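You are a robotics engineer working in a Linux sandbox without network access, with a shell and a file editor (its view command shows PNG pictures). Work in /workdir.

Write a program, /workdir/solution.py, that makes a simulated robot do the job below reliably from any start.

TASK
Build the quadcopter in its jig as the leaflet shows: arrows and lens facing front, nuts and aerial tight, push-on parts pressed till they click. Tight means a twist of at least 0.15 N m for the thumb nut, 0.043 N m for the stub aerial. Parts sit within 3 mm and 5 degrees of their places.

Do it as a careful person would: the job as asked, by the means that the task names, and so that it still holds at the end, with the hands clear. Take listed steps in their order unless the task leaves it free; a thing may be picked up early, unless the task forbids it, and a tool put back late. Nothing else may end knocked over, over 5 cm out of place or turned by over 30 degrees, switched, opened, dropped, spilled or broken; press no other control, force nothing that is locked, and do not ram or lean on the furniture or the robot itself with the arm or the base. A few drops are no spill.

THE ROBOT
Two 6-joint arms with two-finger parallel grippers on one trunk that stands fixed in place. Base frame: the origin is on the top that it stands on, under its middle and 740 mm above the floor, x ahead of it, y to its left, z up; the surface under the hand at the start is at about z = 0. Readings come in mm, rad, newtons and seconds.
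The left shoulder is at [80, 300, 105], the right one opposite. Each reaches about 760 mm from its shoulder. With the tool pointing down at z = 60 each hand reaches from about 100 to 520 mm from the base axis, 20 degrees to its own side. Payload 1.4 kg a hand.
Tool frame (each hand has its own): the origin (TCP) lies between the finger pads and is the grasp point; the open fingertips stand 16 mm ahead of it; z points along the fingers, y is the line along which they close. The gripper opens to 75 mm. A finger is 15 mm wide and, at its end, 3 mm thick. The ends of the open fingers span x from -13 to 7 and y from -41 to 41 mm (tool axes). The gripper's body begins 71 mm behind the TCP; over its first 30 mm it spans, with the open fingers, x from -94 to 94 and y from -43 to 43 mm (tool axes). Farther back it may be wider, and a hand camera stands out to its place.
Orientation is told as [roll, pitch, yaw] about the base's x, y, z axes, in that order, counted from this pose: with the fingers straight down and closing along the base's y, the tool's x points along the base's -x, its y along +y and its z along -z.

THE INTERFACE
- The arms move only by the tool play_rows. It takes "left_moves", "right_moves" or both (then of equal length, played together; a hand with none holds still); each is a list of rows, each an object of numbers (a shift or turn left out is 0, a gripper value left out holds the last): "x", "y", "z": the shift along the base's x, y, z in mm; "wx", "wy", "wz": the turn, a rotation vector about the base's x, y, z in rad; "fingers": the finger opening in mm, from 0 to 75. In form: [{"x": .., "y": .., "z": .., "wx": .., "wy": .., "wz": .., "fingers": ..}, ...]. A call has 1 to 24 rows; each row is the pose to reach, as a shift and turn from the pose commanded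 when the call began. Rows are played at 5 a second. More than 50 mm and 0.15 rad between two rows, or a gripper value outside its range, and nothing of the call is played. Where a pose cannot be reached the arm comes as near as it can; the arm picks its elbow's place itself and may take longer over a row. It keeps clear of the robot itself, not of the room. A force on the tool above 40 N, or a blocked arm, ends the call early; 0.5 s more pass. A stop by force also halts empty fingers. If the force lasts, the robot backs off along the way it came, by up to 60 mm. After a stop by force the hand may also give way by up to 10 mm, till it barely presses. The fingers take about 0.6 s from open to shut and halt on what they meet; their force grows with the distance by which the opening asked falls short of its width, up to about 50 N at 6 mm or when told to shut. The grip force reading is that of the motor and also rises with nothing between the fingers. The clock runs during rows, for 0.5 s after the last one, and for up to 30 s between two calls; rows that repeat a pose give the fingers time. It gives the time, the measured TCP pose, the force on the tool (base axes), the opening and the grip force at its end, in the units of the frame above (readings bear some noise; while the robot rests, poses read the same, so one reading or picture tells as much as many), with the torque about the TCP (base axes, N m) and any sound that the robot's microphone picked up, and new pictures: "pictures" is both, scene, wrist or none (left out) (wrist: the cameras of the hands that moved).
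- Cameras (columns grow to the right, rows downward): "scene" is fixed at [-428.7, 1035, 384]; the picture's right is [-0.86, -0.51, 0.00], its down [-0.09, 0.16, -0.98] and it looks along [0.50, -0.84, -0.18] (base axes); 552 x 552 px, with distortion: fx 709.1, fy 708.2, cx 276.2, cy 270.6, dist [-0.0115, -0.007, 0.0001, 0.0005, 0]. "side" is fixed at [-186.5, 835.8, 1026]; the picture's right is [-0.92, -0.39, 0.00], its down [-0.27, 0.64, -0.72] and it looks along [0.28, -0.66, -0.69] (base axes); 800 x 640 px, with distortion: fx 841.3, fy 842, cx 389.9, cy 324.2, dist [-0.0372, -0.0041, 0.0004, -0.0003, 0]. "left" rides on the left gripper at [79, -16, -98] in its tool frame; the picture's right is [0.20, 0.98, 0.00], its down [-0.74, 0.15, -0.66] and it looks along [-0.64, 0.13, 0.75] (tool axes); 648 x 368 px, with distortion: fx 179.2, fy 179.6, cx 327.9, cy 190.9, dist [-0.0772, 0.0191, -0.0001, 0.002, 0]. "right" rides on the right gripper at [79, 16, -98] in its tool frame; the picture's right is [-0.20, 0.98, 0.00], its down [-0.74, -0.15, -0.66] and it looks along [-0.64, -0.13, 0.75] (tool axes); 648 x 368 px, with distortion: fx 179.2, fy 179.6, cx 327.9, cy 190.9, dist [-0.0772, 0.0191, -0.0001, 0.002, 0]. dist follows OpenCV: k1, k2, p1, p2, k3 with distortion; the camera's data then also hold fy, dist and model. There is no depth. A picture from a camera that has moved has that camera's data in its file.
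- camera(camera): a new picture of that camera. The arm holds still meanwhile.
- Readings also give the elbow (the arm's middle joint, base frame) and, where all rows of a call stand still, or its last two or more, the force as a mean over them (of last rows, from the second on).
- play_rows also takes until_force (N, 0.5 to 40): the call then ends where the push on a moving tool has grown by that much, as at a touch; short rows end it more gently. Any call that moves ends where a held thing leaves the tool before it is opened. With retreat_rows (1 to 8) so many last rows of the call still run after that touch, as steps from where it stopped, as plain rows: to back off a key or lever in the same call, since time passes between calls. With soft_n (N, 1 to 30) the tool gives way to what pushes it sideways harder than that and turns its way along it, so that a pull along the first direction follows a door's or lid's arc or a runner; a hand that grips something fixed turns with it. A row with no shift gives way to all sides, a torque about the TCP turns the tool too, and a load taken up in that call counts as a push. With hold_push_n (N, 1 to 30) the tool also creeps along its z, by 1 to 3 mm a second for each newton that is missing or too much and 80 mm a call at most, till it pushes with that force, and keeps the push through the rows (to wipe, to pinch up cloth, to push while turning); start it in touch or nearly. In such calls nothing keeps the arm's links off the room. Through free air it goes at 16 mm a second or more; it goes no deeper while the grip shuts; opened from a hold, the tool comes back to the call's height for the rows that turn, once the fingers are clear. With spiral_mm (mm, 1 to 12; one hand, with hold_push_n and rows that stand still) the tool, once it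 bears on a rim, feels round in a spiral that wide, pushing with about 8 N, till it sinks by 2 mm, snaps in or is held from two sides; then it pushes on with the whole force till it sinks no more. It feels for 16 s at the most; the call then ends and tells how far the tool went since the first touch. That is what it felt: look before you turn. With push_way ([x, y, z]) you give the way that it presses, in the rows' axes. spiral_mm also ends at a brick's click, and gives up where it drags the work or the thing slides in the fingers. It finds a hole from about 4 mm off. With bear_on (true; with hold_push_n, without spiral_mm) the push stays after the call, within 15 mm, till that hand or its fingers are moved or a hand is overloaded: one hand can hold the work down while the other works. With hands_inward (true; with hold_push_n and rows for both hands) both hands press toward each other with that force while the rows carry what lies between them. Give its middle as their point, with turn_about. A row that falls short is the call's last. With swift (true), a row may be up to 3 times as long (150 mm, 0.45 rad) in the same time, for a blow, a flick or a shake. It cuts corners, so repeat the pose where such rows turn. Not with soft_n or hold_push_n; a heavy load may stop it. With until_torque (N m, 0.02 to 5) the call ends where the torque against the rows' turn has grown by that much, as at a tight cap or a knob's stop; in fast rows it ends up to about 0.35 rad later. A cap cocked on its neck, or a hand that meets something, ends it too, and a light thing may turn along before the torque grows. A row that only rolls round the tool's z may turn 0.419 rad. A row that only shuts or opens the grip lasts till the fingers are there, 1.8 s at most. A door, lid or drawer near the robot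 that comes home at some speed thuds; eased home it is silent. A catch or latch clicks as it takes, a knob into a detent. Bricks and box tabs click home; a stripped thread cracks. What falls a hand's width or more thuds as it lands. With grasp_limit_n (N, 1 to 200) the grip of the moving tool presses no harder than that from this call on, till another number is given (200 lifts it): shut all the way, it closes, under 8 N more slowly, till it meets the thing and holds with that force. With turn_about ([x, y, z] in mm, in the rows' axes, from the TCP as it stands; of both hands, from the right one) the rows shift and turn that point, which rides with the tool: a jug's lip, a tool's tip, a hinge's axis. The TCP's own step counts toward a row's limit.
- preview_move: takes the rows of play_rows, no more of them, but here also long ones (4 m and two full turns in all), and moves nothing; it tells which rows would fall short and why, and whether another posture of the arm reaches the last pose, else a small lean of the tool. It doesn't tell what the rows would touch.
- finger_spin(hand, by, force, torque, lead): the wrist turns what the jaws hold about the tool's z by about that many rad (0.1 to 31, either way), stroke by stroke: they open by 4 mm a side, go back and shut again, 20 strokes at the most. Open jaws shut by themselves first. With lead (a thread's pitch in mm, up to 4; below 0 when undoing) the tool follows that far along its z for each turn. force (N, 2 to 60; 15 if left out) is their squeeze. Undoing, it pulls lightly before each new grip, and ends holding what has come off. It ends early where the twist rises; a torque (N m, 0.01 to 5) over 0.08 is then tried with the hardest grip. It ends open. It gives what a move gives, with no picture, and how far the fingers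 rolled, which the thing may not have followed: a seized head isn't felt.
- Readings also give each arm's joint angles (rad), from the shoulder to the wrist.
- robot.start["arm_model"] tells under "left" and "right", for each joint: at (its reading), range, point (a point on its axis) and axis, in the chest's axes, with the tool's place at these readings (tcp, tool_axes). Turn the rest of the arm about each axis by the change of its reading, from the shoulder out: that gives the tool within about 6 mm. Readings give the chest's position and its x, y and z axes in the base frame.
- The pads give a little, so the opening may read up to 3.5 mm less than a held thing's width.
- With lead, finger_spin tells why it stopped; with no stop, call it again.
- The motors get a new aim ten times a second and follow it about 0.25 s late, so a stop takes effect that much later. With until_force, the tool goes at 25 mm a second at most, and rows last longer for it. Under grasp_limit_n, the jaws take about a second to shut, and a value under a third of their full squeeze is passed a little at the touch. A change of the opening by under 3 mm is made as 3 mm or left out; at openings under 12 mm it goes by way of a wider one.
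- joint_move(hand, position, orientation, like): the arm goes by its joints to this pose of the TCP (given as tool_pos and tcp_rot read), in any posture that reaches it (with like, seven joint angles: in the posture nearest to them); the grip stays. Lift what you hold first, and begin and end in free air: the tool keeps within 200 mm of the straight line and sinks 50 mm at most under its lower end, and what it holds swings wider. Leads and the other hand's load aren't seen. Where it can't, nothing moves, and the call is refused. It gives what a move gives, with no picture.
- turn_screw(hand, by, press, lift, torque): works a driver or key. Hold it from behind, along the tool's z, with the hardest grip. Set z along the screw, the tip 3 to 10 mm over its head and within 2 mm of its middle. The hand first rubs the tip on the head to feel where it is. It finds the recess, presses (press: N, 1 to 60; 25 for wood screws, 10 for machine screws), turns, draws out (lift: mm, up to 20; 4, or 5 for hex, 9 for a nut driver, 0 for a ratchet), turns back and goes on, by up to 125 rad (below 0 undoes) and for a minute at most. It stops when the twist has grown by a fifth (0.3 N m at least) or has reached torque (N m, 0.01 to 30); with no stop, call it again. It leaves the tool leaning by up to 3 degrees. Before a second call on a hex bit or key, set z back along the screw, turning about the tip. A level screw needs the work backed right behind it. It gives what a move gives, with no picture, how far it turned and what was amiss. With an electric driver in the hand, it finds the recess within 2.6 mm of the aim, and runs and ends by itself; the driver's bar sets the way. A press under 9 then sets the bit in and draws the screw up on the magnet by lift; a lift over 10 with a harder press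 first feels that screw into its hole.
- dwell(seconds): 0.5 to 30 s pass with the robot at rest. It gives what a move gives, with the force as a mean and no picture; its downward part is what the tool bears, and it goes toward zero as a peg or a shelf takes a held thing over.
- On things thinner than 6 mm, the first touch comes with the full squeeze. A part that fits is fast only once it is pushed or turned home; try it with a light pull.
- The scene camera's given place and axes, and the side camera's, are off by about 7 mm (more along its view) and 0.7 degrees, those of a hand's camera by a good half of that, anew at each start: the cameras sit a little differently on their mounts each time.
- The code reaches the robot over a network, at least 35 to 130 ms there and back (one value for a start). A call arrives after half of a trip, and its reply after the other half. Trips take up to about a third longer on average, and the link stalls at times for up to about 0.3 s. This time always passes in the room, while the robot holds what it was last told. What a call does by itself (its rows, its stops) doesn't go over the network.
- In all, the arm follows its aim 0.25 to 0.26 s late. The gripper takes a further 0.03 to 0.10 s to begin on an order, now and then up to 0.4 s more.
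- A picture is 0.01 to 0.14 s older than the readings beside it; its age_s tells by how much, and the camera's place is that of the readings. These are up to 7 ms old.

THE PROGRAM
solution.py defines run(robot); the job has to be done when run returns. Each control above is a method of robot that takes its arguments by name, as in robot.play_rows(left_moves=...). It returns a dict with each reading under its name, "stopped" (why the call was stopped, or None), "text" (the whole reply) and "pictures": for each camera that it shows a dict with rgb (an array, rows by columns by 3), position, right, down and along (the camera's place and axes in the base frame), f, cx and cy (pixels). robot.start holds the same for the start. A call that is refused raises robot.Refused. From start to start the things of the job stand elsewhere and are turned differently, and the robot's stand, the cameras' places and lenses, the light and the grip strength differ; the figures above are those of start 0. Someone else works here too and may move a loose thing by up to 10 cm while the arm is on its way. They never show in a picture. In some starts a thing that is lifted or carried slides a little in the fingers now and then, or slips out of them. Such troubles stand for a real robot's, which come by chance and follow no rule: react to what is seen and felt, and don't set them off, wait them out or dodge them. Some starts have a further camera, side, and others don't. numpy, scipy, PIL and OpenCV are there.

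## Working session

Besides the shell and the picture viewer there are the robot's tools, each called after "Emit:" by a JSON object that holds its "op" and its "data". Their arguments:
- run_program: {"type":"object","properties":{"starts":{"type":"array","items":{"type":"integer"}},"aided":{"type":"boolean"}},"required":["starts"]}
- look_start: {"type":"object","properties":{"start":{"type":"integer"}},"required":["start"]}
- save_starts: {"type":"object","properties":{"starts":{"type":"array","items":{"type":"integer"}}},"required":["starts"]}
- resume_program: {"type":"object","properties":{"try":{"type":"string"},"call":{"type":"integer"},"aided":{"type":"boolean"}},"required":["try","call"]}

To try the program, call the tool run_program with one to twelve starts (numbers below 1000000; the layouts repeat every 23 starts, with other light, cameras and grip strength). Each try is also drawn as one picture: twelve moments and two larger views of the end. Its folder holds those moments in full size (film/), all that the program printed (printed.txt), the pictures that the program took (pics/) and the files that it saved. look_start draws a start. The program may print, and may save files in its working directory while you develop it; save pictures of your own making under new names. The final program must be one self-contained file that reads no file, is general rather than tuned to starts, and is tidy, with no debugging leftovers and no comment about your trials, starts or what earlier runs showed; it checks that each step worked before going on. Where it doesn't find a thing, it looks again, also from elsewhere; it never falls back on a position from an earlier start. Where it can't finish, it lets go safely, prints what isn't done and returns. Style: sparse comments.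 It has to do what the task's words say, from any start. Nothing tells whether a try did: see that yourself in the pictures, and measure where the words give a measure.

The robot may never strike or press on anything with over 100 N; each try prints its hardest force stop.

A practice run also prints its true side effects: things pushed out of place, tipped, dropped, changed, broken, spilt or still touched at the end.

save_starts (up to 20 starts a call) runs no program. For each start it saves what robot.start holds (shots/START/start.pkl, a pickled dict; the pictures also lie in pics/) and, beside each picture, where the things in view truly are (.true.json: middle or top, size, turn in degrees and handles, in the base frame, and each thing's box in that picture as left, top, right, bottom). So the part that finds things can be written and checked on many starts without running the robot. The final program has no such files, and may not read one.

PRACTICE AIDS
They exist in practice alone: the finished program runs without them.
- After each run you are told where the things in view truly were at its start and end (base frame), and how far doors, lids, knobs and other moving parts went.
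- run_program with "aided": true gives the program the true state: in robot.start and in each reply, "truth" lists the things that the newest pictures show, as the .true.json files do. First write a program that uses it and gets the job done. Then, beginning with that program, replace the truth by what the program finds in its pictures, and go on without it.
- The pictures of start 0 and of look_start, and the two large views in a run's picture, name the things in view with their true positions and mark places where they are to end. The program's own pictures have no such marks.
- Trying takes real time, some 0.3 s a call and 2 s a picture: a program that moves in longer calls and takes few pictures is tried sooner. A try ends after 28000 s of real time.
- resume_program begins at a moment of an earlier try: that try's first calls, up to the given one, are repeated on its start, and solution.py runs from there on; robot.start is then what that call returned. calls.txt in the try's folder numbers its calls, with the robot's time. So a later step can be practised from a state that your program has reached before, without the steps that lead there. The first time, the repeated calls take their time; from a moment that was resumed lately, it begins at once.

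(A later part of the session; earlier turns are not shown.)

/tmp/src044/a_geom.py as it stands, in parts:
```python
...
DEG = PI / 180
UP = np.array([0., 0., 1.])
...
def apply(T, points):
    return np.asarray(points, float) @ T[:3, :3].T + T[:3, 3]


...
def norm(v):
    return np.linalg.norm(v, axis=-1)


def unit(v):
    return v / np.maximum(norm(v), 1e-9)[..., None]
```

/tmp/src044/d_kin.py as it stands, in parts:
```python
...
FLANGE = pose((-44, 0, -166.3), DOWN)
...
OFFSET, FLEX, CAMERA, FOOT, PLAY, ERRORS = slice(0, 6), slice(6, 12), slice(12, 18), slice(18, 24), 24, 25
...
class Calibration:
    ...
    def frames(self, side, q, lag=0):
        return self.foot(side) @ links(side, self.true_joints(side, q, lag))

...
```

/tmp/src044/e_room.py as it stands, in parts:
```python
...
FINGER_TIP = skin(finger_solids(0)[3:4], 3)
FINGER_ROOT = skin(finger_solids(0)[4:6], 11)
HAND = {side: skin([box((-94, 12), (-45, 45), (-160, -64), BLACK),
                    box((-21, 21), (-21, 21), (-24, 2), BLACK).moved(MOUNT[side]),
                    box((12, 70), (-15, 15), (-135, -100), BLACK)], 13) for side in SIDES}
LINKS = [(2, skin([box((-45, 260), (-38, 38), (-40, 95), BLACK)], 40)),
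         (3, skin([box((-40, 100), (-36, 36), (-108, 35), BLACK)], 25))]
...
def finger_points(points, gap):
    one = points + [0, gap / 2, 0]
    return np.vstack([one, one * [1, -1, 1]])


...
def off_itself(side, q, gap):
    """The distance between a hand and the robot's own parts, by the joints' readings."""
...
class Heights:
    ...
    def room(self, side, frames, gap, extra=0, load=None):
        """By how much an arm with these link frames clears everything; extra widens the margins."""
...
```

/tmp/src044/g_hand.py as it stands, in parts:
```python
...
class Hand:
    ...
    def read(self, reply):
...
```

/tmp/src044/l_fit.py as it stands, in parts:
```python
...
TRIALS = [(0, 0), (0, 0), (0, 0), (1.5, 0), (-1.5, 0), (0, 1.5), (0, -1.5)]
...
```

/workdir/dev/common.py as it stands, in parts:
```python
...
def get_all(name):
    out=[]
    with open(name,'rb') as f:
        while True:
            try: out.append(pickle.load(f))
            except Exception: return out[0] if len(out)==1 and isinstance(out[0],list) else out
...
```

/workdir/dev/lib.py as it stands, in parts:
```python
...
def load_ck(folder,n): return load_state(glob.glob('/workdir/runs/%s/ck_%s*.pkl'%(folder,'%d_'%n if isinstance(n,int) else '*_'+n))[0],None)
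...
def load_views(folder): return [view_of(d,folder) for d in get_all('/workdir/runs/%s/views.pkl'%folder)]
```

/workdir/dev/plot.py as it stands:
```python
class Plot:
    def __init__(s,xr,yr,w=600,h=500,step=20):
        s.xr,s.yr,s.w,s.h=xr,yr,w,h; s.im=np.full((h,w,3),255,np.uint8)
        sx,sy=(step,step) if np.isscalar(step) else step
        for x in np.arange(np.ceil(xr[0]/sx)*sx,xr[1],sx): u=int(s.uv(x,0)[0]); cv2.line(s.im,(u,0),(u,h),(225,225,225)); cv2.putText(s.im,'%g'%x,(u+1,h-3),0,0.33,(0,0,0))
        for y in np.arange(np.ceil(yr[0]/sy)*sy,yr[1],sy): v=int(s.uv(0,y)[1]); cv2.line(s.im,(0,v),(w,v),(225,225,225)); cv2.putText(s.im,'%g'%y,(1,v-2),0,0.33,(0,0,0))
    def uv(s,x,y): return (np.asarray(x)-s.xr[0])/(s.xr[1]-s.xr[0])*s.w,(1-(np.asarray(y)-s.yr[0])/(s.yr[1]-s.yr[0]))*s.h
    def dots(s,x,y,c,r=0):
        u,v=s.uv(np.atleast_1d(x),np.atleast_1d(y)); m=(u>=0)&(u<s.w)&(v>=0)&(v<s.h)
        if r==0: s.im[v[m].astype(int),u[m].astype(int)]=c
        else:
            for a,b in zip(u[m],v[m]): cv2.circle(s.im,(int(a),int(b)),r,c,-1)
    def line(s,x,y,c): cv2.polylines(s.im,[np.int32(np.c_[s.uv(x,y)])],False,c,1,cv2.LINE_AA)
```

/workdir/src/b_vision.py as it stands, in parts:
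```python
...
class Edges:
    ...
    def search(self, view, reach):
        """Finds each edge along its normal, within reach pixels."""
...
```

```bash
cd /workdir && cat src/e_room.py; cat > /tmp/h91.py <<'E'
exec(open('dev/lib.py').read())
c=load_ck('044_start91','s0'); h=c.hands[1]
print(h.cal.errors['right'][OFFSET]/DEG)
for q4 in (1.26,1.28,1.33,1.39):
    q=np.array([-0.2,0.88,0.58,q4,1.94,-1.57]); fr=h.frames(q); tool=fr[-1]@FLANGE
    P=np.vstack([apply(tool,HAND['right'])]+[apply(fr[j],p) for j,p in LINKS])
    print(q4,off_itself('right',q,75),c.room(h,q),P.min(0),P.max(0))
P=get_all('runs/044_start91/plays.pkl')
for p in P:
    if p['n'] in (70,71,72,73): print(p['n'],p['force'],p['torque'],p['said'])
E
python /tmp/h91.py
```

```text
# ---------------------------------------------------------------- room to move

FINGER_TIP = skin(finger_solids(0)[3:4], 3)
FINGER_ROOT = skin(finger_solids(0)[4:6], 11)
HAND = {side: skin([box((-94, 12), (-45, 45), (-160, -64), BLACK),
                    box((-21, 21), (-21, 21), (-24, 2), BLACK).moved(MOUNT[side]),
                    box((12, 70), (-15, 15), (-135, -100), BLACK)], 13) for side in SIDES}
LINKS = [(2, skin([box((-45, 260), (-38, 38), (-40, 95), BLACK)], 40)),
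         (3, skin([box((-40, 100), (-36, 36), (-108, 35), BLACK)], 25))]
BULK = [(1, (0, 0, 60), 50), (1, (0, 0, 160), 45), (2, (0, 0, 10), 60), (2, (90, 0, 60), 42), (2, (170, 0, 60), 42),
        (3, (0, 0, 0), 50), (3, (55, 0, -70), 50), (5, (0, 0, -20), 50), (5, (0, 0, -100), 85),
        (5, (-120, 0, -60), 38), (5, (-44, 0, -150), 48)]

# The robot will not move a hand (balls: middle and radius) into its own parts (rounded boxes: middle, half size and
# radius). These are those of the trunk, the first link and the upper arm.
HAND_BALLS = [(-14, 0, -101, 30), (-53, 0, -100, 33), (-49, 0, -165, 31)]
FINGER_BALLS = [(-3, 0, 0, 13), (-65, 4, -62, 27), (-3, 15, -58, 16)]
OWN_PARTS = [[(59, 299, 18, 4, 75, 25, 36), (49, 300, 0, 2, 0, 70, 46), (-8, 0, 21, 0, 0, 41, 53), (-20, 0, 0, 0, 0, 400, 17)],
             [(14, 0, 93, 9, 1, 3, 40)], [(1, 0, 17, 2, 0, 14, 43), (0, 0, 134, 1, 8, 130, 33)]]


def finger_points(points, gap):
    one = points + [0, gap / 2, 0]
    return np.vstack([one, one * [1, -1, 1]])


def placed(T, points):
    """Points in many frames at once: (..., n, 3)."""
    return points @ np.swapaxes(T[..., :3, :3], -1, -2) + T[..., None, :3, 3]


def bulk(frames):
    """Middles of the balls that stand for an arm."""
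    return np.stack([placed(frames[..., k, :, :], np.array([at], float))[..., 0, :] for k, at, _ in BULK], -2)


def apart(frames, other):
    """The distance between two arms."""
    radii = np.array([r for *_, r in BULK])
    return (norm(bulk(frames)[..., None, :] - bulk(other)) - radii - radii[:, None]).min((-1, -2))


def off_itself(side, q, gap):
    """The distance between a hand and the robot's own parts, by the joints' readings."""
    balls = np.array(HAND_BALLS + [(85, MOUNT[side][1, 3], -110, 17)]
                     + [(x, s * (gap / 2 + y), z, r) for x, y, z, r in FINGER_BALLS for s in (1, -1)])
    frames = links(side, q)
    points = placed(frames[..., -1, :, :] @ FLANGE, balls[:, :3])
    local = [points] + [placed(np.linalg.inv(frames[..., k, :, :]), points) for k in (0, 1)]
    local[0][..., 1] = abs(points[..., 1])
    return np.min([(norm(np.maximum(abs(at - part[:3]) - part[3:6], 0)) - part[6] - balls[:, 3]).min(-1)
                   for at, parts in zip(local, OWN_PARTS) for part in parts], 0)


class Heights:
    """A map of how high things stand, in tenths of a millimetre and a cell to the millimetre."""

    ORIGIN, SHAPE = np.array([-200, -640]), (1400, 1050)

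    def __init__(self, ground=0, solids=()):
        self.map = np.zeros(self.SHAPE, np.int16)
        self.map[:] = ground
        for points in solids:
            cells = points[:, :2] - self.ORIGIN
            lo = np.maximum(cells.min(0).astype(int) - 1, 0)
            patch = self.map[lo[1]:int(cells[:, 1].max()) + 3, lo[0]:int(cells[:, 0].max()) + 3]
            if patch.size:
                outline = cv2.convexHull(np.round((cells - lo) * 8).astype(np.int32))
                mask = cv2.fillConvexPoly(np.zeros(patch.shape, np.uint8), outline, 1, shift=3)
                np.maximum(patch, mask * np.int16(10 * points[:, 2].max()), out=patch)
        self.wider = {0: self.map}

    @classmethod
    def cells(cls):
        return np.float32(np.ogrid[:cls.SHAPE[1]] + cls.ORIGIN[0]), np.float32(np.ogrid[:cls.SHAPE[0]] + cls.ORIGIN[1])[:, None]

    @classmethod
    def lookup(cls, values, points):
        i = np.clip((points[..., 1] - cls.ORIGIN[1] + 0.5).astype(int), 0, cls.SHAPE[0] - 1)
        j = np.clip((points[..., 0] - cls.ORIGIN[0] + 0.5).astype(int), 0, cls.SHAPE[1] - 1)
        return values[i, j]

    def above(self, points, margin):
        """The points' heights over whatever stands within margin of them."""
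        if margin not in self.wider:
            grown = self.map
            for k in range(margin):
                grown = cv2.dilate(grown, cv2.getStructuringElement(cv2.MORPH_RECT if k % 2 else cv2.MORPH_CROSS, (3, 3)))
            self.wider[margin] = grown
        return points[..., 2] - self.lookup(self.wider[margin], points) / 10

    def room(self, side, frames, gap, extra=0, load=None):
        """By how much an arm with these link frames clears everything; extra widens the margins."""
        if frames.ndim > 3 and len(frames) > 150:
            return np.concatenate([self.room(side, frames[k:k + 150], gap, extra, load) for k in range(0, len(frames), 150)])
        tool = frames[..., -1, :, :] @ FLANGE
        body = np.vstack([finger_points(FINGER_ROOT, gap), HAND[side]])
        tips = finger_points(FINGER_TIP, gap) if load is None else np.vstack([finger_points(FINGER_TIP, gap), load])
        room = np.minimum(self.above(placed(tool, tips[::3] if extra > 4 else tips), max(2 + extra, 1)).min(-1),
                          self.above(placed(tool, body), 6 + extra).min(-1) - 3)
        for k, points in LINKS:
            room = np.minimum(room, self.above(placed(frames[..., k, :, :], points), 6 + extra).min(-1) - 10)
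        return room
[-0.36  0.16 -0.99  6.44 -1.61 -0.64]
1.26 204.29963740592171 123.80388310658866 [ 220.92 -565.07  164.44] [ 647.77 -296.19  421.14]
1.28 202.85186713466277 123.18118524265338 [ 220.91 -564.76  164.2 ] [ 646.35 -296.18  419.48]
1.33 199.1928394388358 122.02740690657703 [ 220.9  -563.97  163.92] [ 642.58 -296.18  415.21]
1.39 194.73529322763517 121.405070350753 [ 220.88 -563.01  164.21] [ 637.67 -296.18  409.91]
70 [-2.6 -0.8 -1.6] [ 0.03 -0.02 -0.01] 
71 [-4.3  0.  -2.5] [-0.07 -0.25 -0.01] 
72 [-3.9 -0.5 -2.9] [-0.05 -0.27  0.01] 
73 [ 0.2  0.8 -0.5] [-0.01 -0.05  0.02] 
```

```bash
cd /workdir && sed -n 1,75p src/d_kin.py; cat > /tmp/h91.py <<'E'
exec(open('dev/lib.py').read())
rows=[]
for f in sorted(glob.glob('runs/044_start*/plays.pkl')+glob.glob('runs/036_start*/plays.pkl')+glob.glob('runs/040_start*/plays.pkl')):
    run=f.split('/')[1]; c=load_ck(run,'s0')
    for p in get_all(f):
        off=c.cal.errors[p['side']][OFFSET]; d=(p['q']-p['aims'][-1])/DEG
        rows.append((int(run[-2:]),p['n'],p['side']=='left',*p['q'],off[3]/DEG,d[3],abs(np.delete(d,3)).max(),norm(p['force']),bool(p['stopped'])))
R=np.array(rows,float); np.save('/tmp/R.npy',R); np.set_printoptions(linewidth=200)
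t4=R[:,6]+R[:,9]*DEG
m=(R[:,10]<-2.5)&(R[:,11]<1.5)&(R[:,13]==0)&(R[:,6]>1.1); print(R[m][:40])
m=(R[:,7]>1.85)&(R[:,8]<-1.3)&(t4>1.33); print(len(R[m])); print(np.c_[R[m],t4[m]][np.argsort(-t4[m])][:25])
E
python /tmp/h91.py
```

```text
# ---------------------------------------------------------------- the arms' geometry

SHOULDER = {'left': np.array([60., 300., 0.]), 'right': np.array([60., -300., 0.])}
JOINT_LOW = np.array([-2.58, -1.536, 0.035, -1.536, 0.035, -2.059])
JOINT_HIGH = np.array([2.58, 2.059, 3.054, 1.536, 3.107, 2.059])
JOINT_ZERO = np.array([0, 0, PI / 2, PI / 2, PI / 2, 0])
JOINT_AT = np.array([(0, 0, 0), (20, 0, 105), (0, 0, 264), (245, 0, 60), (0, 0, -74), (0, 0, 0)], float)
JOINT_AXIS = np.array([(0, 0, 1), (0, 1, 0), (0, 1, 0), (0, 1, 0), (-1, 0, 0), (0, 0, -1)], float)
LINK_MASS = np.array([0, 1.47, 0.98, 0.47, 0.4, 0.75])
LINK_MIDDLE = np.array([(0, 0, 0), (0, 0, 130), (120, 0, 55), (45, 0, -55), (0, 0, -5), (-5, 0, -75)], float)
FLANGE = pose((-44, 0, -166.3), DOWN)
MOUNT = {'left': pose((78.4, -16.4, -98.1), rot([-0.5995, -0.4875, 1.3028])),
         'right': pose((78.4, 16.4, -98.1), rot([-0.5150, -0.6317, 1.6894]))}


def links(side, q):
    """The frames of the six links, for one or many sets of joint angles."""
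    a = (np.asarray(q) - JOINT_ZERO)[..., None, None]
    K = np.cross(np.eye(3), JOINT_AXIS[:, None])
    frames = np.zeros(a.shape[:-2] + (4, 4))
    frames[..., :3, :3] = np.eye(3) + np.sin(a) * K + (1 - np.cos(a)) * (K @ K)
    frames[..., :3, 3], frames[..., 3, 3] = JOINT_AT, 1
    frames[..., 0, :3, 3] += SHOULDER[side]
    for k in range(1, 6):
        frames[..., k, :, :] = frames[..., k - 1, :, :] @ frames[..., k, :, :]
    return frames


def forward(side, q):
    return links(side, q)[..., -1, :, :] @ FLANGE


def joints(side, T):
    """Joint angles for one or many tool poses; NaN where the arm is too short."""
    R = T[..., :3, :3]
    wrist = T[..., :3, 3] - 44 * R[..., 0] - 166.3 * R[..., 2] - SHOULDER[side]
    turn = np.arctan2(wrist[..., 1], wrist[..., 0])
    c, s = np.cos(turn)[..., None], np.sin(turn)[..., None]
    out, across, up = c * R[..., 0, :] + s * R[..., 1, :], c * R[..., 1, :] - s * R[..., 0, :], R[..., 2, :]
    pitch = np.arctan2(-out[..., 2], -up[..., 2])
    swing = np.arcsin(np.clip(across[..., 2], -1, 1))
    roll = np.arctan2(across[..., 0], across[..., 1])
    u = np.hypot(wrist[..., 0], wrist[..., 1]) + 74 * np.sin(pitch) - 20
    v = wrist[..., 2] + 74 * np.cos(pitch) - 105
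    d, upper, fore = np.hypot(u, v), 264., np.hypot(245, 60)
    with np.errstate(invalid='ignore'):
        lift = np.arctan2(u, v) - np.arccos((upper ** 2 + d * d - fore ** 2) / (2 * upper * d))
        bend = PI - np.arccos((upper ** 2 + fore ** 2 - d * d) / (2 * upper * fore)) + np.arctan2(60, 245)
    return np.stack([turn, lift, bend, pitch + PI - lift - bend, PI / 2 - swing, roll], -1)


def slack(q):
    """How far (rad) joint angles are from a joint's end or from full stretch."""
    room = np.minimum(np.minimum(q - JOINT_LOW, JOINT_HIGH - q).min(-1), (q[..., 2] - 0.42) / 2)
    return np.nan_to_num(room, nan=-1.0)


def joint_axes(frames):
    return (frames[..., :3, :3] @ JOINT_AXIS[..., None])[..., 0]


def gravity_torques(side, q):
    frames = links(side, q)
    middles = (frames[..., :3, :3] @ LINK_MIDDLE[..., None])[..., 0] + frames[..., :3, 3]
    beyond = np.triu(np.ones((6, 6))) * LINK_MASS
    lever = beyond @ middles - frames[..., :3, 3] * beyond.sum(1)[:, None]
    return (np.cross(lever, [0, 0, -9.81e-3]) * joint_axes(frames)).sum(-1)


# ---------------------------------------------------------------- calibration

SIDES = ('left', 'right')
OFFSET, FLEX, CAMERA, FOOT, PLAY, ERRORS = slice(0, 6), slice(6, 12), slice(12, 18), slice(18, 24), 24, 25
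ERROR_SPREAD = np.r_[np.array([1.2, 1.2, 1.2, 2.5, 2.5, 2.5, 0.001, 0.03, 0.06, 0.1, 0.1, 0.001]) * DEG,Traceback (most recent call last):
  File "/tmp/h91.py", line 7, in <module>
    rows.append((int(run[-2:]),p['n'],p['side']=='left',*p['q'],off[3]/DEG,d[3],abs(np.delete(d,3)).max(),norm(p['force']),bool(p['stopped'])))
                 ~~~^^^^^^^^^^
ValueError: invalid literal for int() with base 10: 't8'
```

```bash
cd /workdir && sed -i "s/int(run\[-2:\])/int(run.split('start')[1])/" /tmp/h91.py && python /tmp/h91.py
```

```text
[[91.   71.    0.   -0.2   0.88  0.59  1.27  1.94 -1.57  6.44 -6.74  0.52  4.97  0.  ]
 [91.   72.    0.   -0.2   0.88  0.58  1.28  1.94 -1.57  6.44 -6.56  0.28  4.89  0.  ]]
227
[[ 91.   342.     1.    -0.57   0.81   0.83   1.44   1.95  -1.58   2.32   0.11   0.74   0.73   0.     1.48]
 [ 69.   222.     0.     2.25  -0.59   2.3    1.48   1.89  -1.37  -0.08  -0.29   0.27   1.51   0.     1.48]
 [ 91.    24.     0.     1.     0.27   1.48   1.35   1.92  -1.63   6.44   0.24   0.32   0.75   0.     1.47]
 [ 91.    23.     0.     1.     0.27   1.48   1.35   1.92  -1.63   6.44  -0.06   0.39   0.85   0.     1.46]
 [ 69.   887.     0.     0.2    0.66   1.1    1.46   1.88  -1.32  -0.08  -0.13   0.41   2.8    0.     1.46]
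 [ 70.   732.     1.     0.45   0.59   0.96   1.39   1.95  -1.44   3.58   0.07   0.58   0.59   0.     1.46]
 [  8.    69.     0.    -0.55  -0.36   2.15   1.41   1.9   -1.33   1.67  -0.44   0.42   2.17   0.     1.44]
 [ 75.   849.     0.     0.72   0.84   0.85   1.49   1.87  -1.61  -3.2   -0.5    0.49   1.5    0.     1.44]
 [ 75.   848.     0.     0.72   0.84   0.85   1.49   1.87  -1.61  -3.2   -0.56   0.49   3.01   0.     1.44]
 [ 81.   695.     1.     0.29   0.6    0.91   1.39   1.93  -1.61   2.87   0.97   1.96   4.14   0.     1.44]
 [ 81.   696.     1.     0.29   0.6    0.91   1.38   1.93  -1.61   2.87   0.87   1.77   0.73   0.     1.43]
 [ 82.    70.     0.    -0.81  -0.41   2.11   1.4    1.91  -1.64   2.11   0.27   0.45   1.25   0.     1.43]
 [ 69.    68.     0.    -0.83  -0.34   2.05   1.43   1.9   -1.58   0.21  -0.16   0.33   2.08   0.     1.43]
 [ 72.    25.     0.     1.25   0.4    1.29   1.36   1.93  -1.65   4.19  -0.07   0.44   0.94   0.     1.43]
 [ 72.    24.     0.     1.25   0.4    1.29   1.36   1.93  -1.65   4.19  -0.19   0.53   2.84   0.     1.43]
 [ 74.     4.     1.    -0.43   0.37   1.34   1.34   1.91  -1.76   5.05   0.08   0.22   0.14   0.     1.43]
 [ 91.    81.     0.     1.46   0.71   1.06   1.32   1.94  -1.4    6.44   1.67   1.42   1.57   0.     1.43]
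 [ 91.    82.     0.     1.46   0.71   1.06   1.32   1.94  -1.4    6.44   0.94   0.77   1.     0.     1.43]
 [ 72.    26.     0.     1.25   0.41   1.29   1.36   1.93  -1.66   3.93  -0.21   0.25   0.3    0.     1.43]
 [ 91.    83.     0.     1.46   0.71   1.07   1.32   1.94  -1.4    6.44   0.92   0.76   0.88   0.     1.43]
 [ 72.    25.     0.     1.25   0.41   1.29   1.36   1.93  -1.66   3.93  -0.25   0.36   0.91   0.     1.43]
 [ 91.    80.     0.     1.46   0.71   1.07   1.32   1.94  -1.4    6.44   1.65   1.37   1.22   0.     1.43]
 [ 74.     3.     1.    -0.43   0.37   1.34   1.34   1.91  -1.76   5.05  -0.16   0.29   2.58   0.     1.43]
 [ 75.   837.     0.     0.72   0.84   0.87   1.48   1.86  -1.62  -3.2   -0.1    0.35   0.55   0.     1.43]
 [ 75.   836.     0.     0.72   0.84   0.87   1.48   1.86  -1.62  -3.2   -0.13   0.45   1.19   0.     1.42]]
```

```bash
cd /workdir && ls runs/044_start91/film; cat > /tmp/v91.py <<'E'
exec(open('dev/lib.py').read())
run='044_start91'; c=load_ck(run,'s0'); V=load_views(run)
ims=[cv2.imread(f)[...,::-1].copy() for f in sorted(glob.glob('runs/%s/pics/000_s*.png'%run))]
names=[os.path.basename(f) for f in sorted(glob.glob('runs/%s/pics/000_s*.json'%run)) if 'true' not in f]
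for im,n in zip(ims,names):
    d=json.load(open('runs/%s/pics/%s'%(run,n))); R=np.array([d['right'],d['down'],d['along']])
    for q,col in (([-0.2,0.88,0.58,1.28,1.94,-1.57],(255,0,0)),):
        h=c.hands[1]; fr=h.frames(np.array(q)); tool=fr[-1]@FLANGE
        pts=np.vstack([apply(tool,HAND['right']),apply(tool,finger_points(FINGER_TIP,75)),apply(tool,finger_points(FINGER_ROOT,75))]+[apply(fr[j],p) for j,p in LINKS])
        l=(pts-d['position'])@R.T; uv=l[:,:2]/l[:,2:]*d['f']+[d['cx'],d['cy']]
        for u in uv[::5]: cv2.circle(im,tuple(u.astype(int)),1,col,-1)
v=[v for v in V if v.call==70][0]; w=[v for v in V if v.call==66][0]
ims=[cv2.resize(im,(800,640)) for im in (ims*2)[:2]]+[cv2.resize(np.uint8(v.exposure.raw),(800,454)) for v in (w,v)]
out=np.vstack([np.hstack(ims[:2]),np.hstack(ims[2:])]); cv2.imwrite('pics/a.png',out[...,::-1])
E
python /tmp/v91.py
```

```text
00_0s.png
01_63s.png
02_124s.png
03_230s.png
04_357s.png
05_544s.png
06_833s.png
07_1033s.png
08_1279s.png
09_1578s.png
10_1941s.png
11_2285s.png
```

View /workdir/pics/a.png

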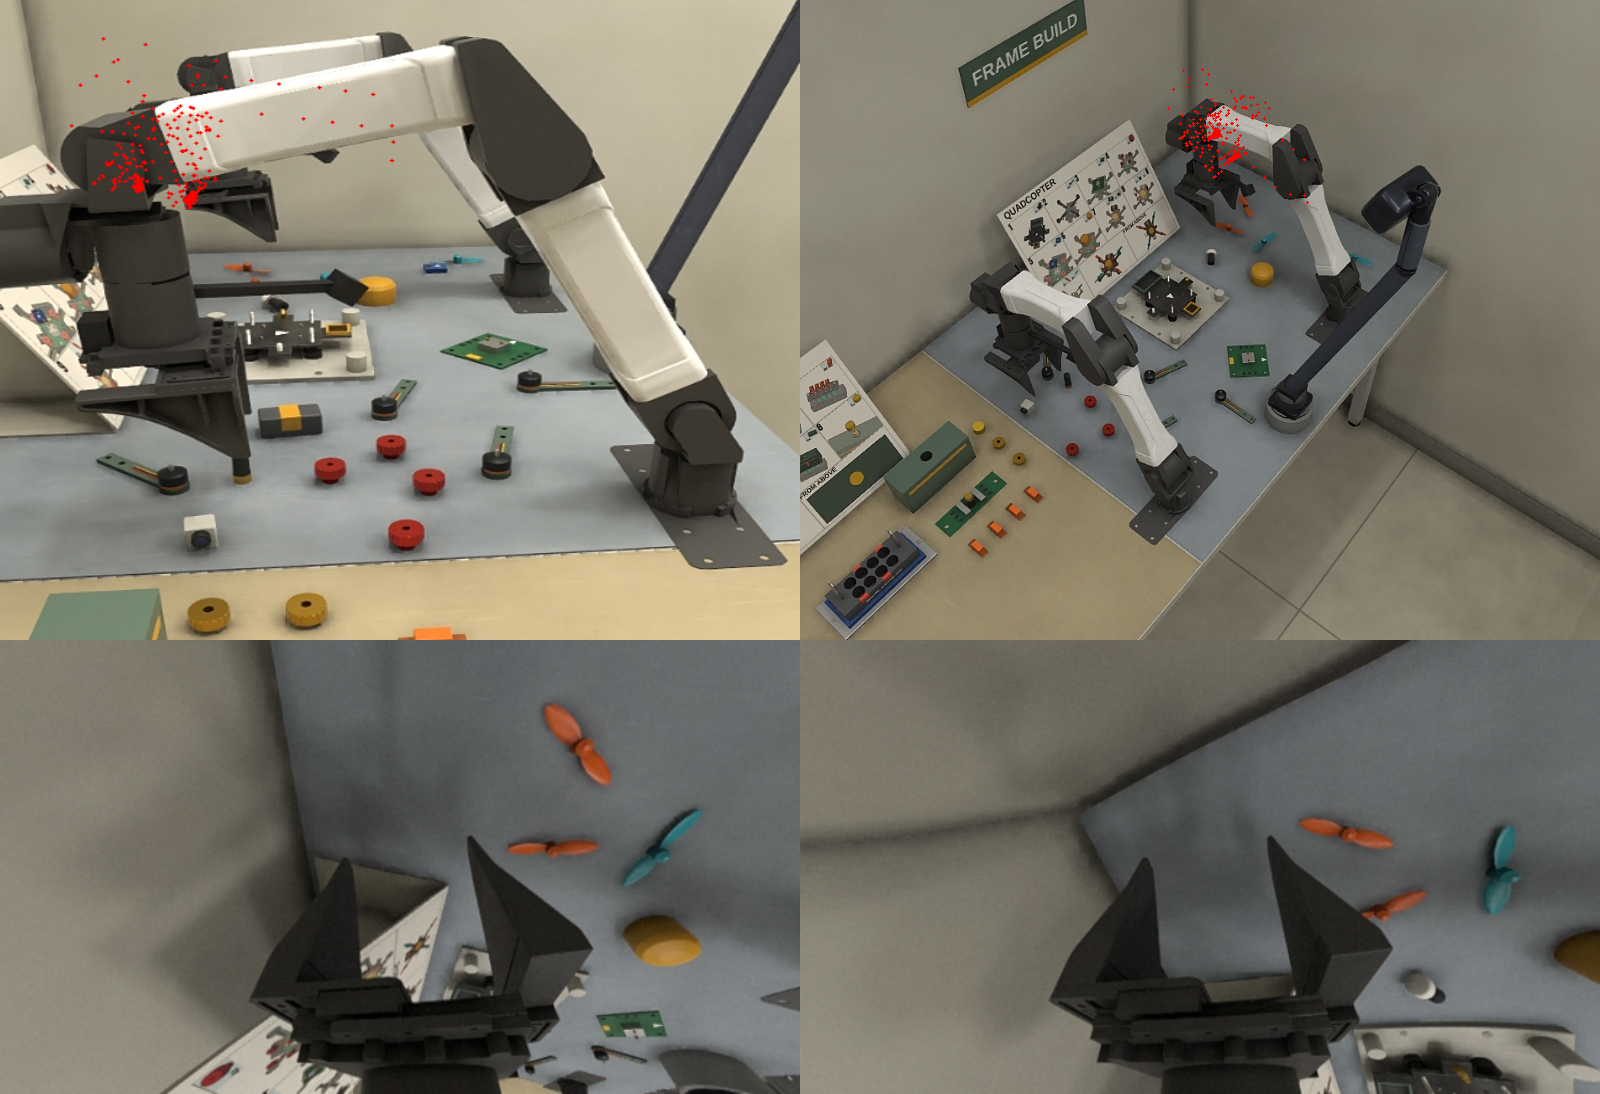

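```bash
cd /workdir && cat > /tmp/lat4.py <<'E'
exec(open('dev/lib.py').read())
import re
rows=[]
for f in sorted(glob.glob('runs/036_*/log.txt')+glob.glob('runs/044*/log.txt')):
    run=f.split('/')[1]; N=get_all('runs/%s/notes.pkl'%run)
    for b in open(f).read().split('\n== ')[1:]:
        name=b.split(' [')[0]; ls=b.split('\n')
        if ' last ' not in ls[0] or 'propeller' not in name: continue
        att=-1; stuck=[]; fin=None
        for i,l in enumerate(ls):
            m=re.search(r'\[(.*?)\]',l)
            if l.startswith('goal'): g=np.array(m.group(1).split(),float)
            if l.startswith('jig #'): T=N[int(l.split()[1][1:])][1]['T']
            if l.startswith('lined up'): att+=1
            if l.startswith('lowered'):
                x=np.array(m.group(1).split()[:3],float); x[:2]+=TRIALS[att%7]; stuck.append(x)
            if 'snap' in l: fin=stuck.pop(); break
        if fin is None: continue
        d=unit((g-T[:3,3])*[1,1,0]); n=np.cross(UP,d); slant=np.arccos(-unit(g-T[:3,3])[2])/DEG
        rows.append((fin@d,fin@n,fin[2],stuck[0]@d if stuck else np.nan,stuck[0]@n if stuck else np.nan,stuck[0][2] if stuck else np.nan,len(stuck),slant))
R=np.array(rows); s=R[:,6]>0
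print(len(R),'mean',R[:,:3].mean(0),'sd',R[:,:3].std(0),'slant',R[:,7].mean()); print('first time',R[~s,:3].mean(0),R[~s,:3].std(0))
print(R[s]); print('corr along vs final z',np.corrcoef(R[:,0],R[:,2])[0,1],np.polyfit(R[:,2],R[:,0],1),' stuck:',np.corrcoef(R[s,0],R[s,5])[0,1],np.polyfit(R[s,5],R[s,0],1))
E
python /tmp/lat4.py
```

```text
83 mean [ 0.22 -0.11  0.06] sd [0.7  0.54 0.96] slant 35.44855712484857
first time [ 0.14 -0.04  0.22] [0.57 0.41 0.96]
[[ 0.58 -0.59 -0.7  -1.08 -0.63  4.3   1.   32.72]
 [ 2.21 -1.37 -1.   -0.11 -0.17  3.6   1.   30.52]
 [-0.35  0.41  0.5   0.25 -1.03  5.5   3.   33.98]
 [ 1.04 -0.29 -1.1   0.35  1.12  4.    2.   39.21]
 [ 1.89 -0.71 -1.    0.    0.    4.3   2.   31.05]
 [ 1.35 -0.87 -0.4  -0.33 -0.39  4.5   1.   35.66]
 [ 0.42  0.08 -0.8   0.09  0.3   4.9   2.   48.08]
 [ 0.09 -0.86  0.4  -1.48 -0.77  5.9   1.   31.22]
 [-1.48 -1.34  1.    0.55  1.53  5.7   1.   39.33]
 [ 0.45 -1.28 -0.2  -0.78 -0.07  4.3   1.   30.92]
 [-1.14  0.4  -0.8  -0.61  0.6   4.7   2.   24.61]
 [ 0.39 -0.55 -1.   -0.67  0.02  4.1   1.   32.54]
 [ 0.68 -0.43  0.1   0.18  1.01  6.3   2.   42.62]
 [ 1.81  0.63 -2.3   0.54  0.49  3.5   5.   33.44]
 [-0.93 -0.62 -0.6  -0.14  1.35  5.7   2.   25.76]
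 [ 0.27  0.65 -0.8   0.61 -0.94  4.1   2.   24.17]
 [ 0.37 -1.9   0.5  -0.13  0.39  5.6   2.   32.08]
 [ 1.48  0.14  1.2   0.54  0.22  4.4   2.   49.03]
 [-0.34 -0.11  1.3   0.74  1.07  6.    3.   49.63]
 [ 0.82 -0.57 -0.3  -0.02  0.5   4.6   1.   32.77]
 [ 0.45  0.79  0.3   0.49 -0.85  5.3   1.   32.9 ]
 [-0.28  0.91  0.3  -0.08 -0.92  5.7   1.   32.51]
 [ 0.74 -0.31 -1.1  -0.45  0.03  3.6   1.   32.77]
 [ 0.41  0.29 -0.6  -0.41 -0.29  4.7   1.   32.65]
 [-0.44  0.09 -0.7  -0.92  1.1   5.1   2.   48.95]]
corr along vs final z -0.17703117046762584 [-0.13  0.23]  stuck: -0.6317796141460729 [-0.71  3.85]
```

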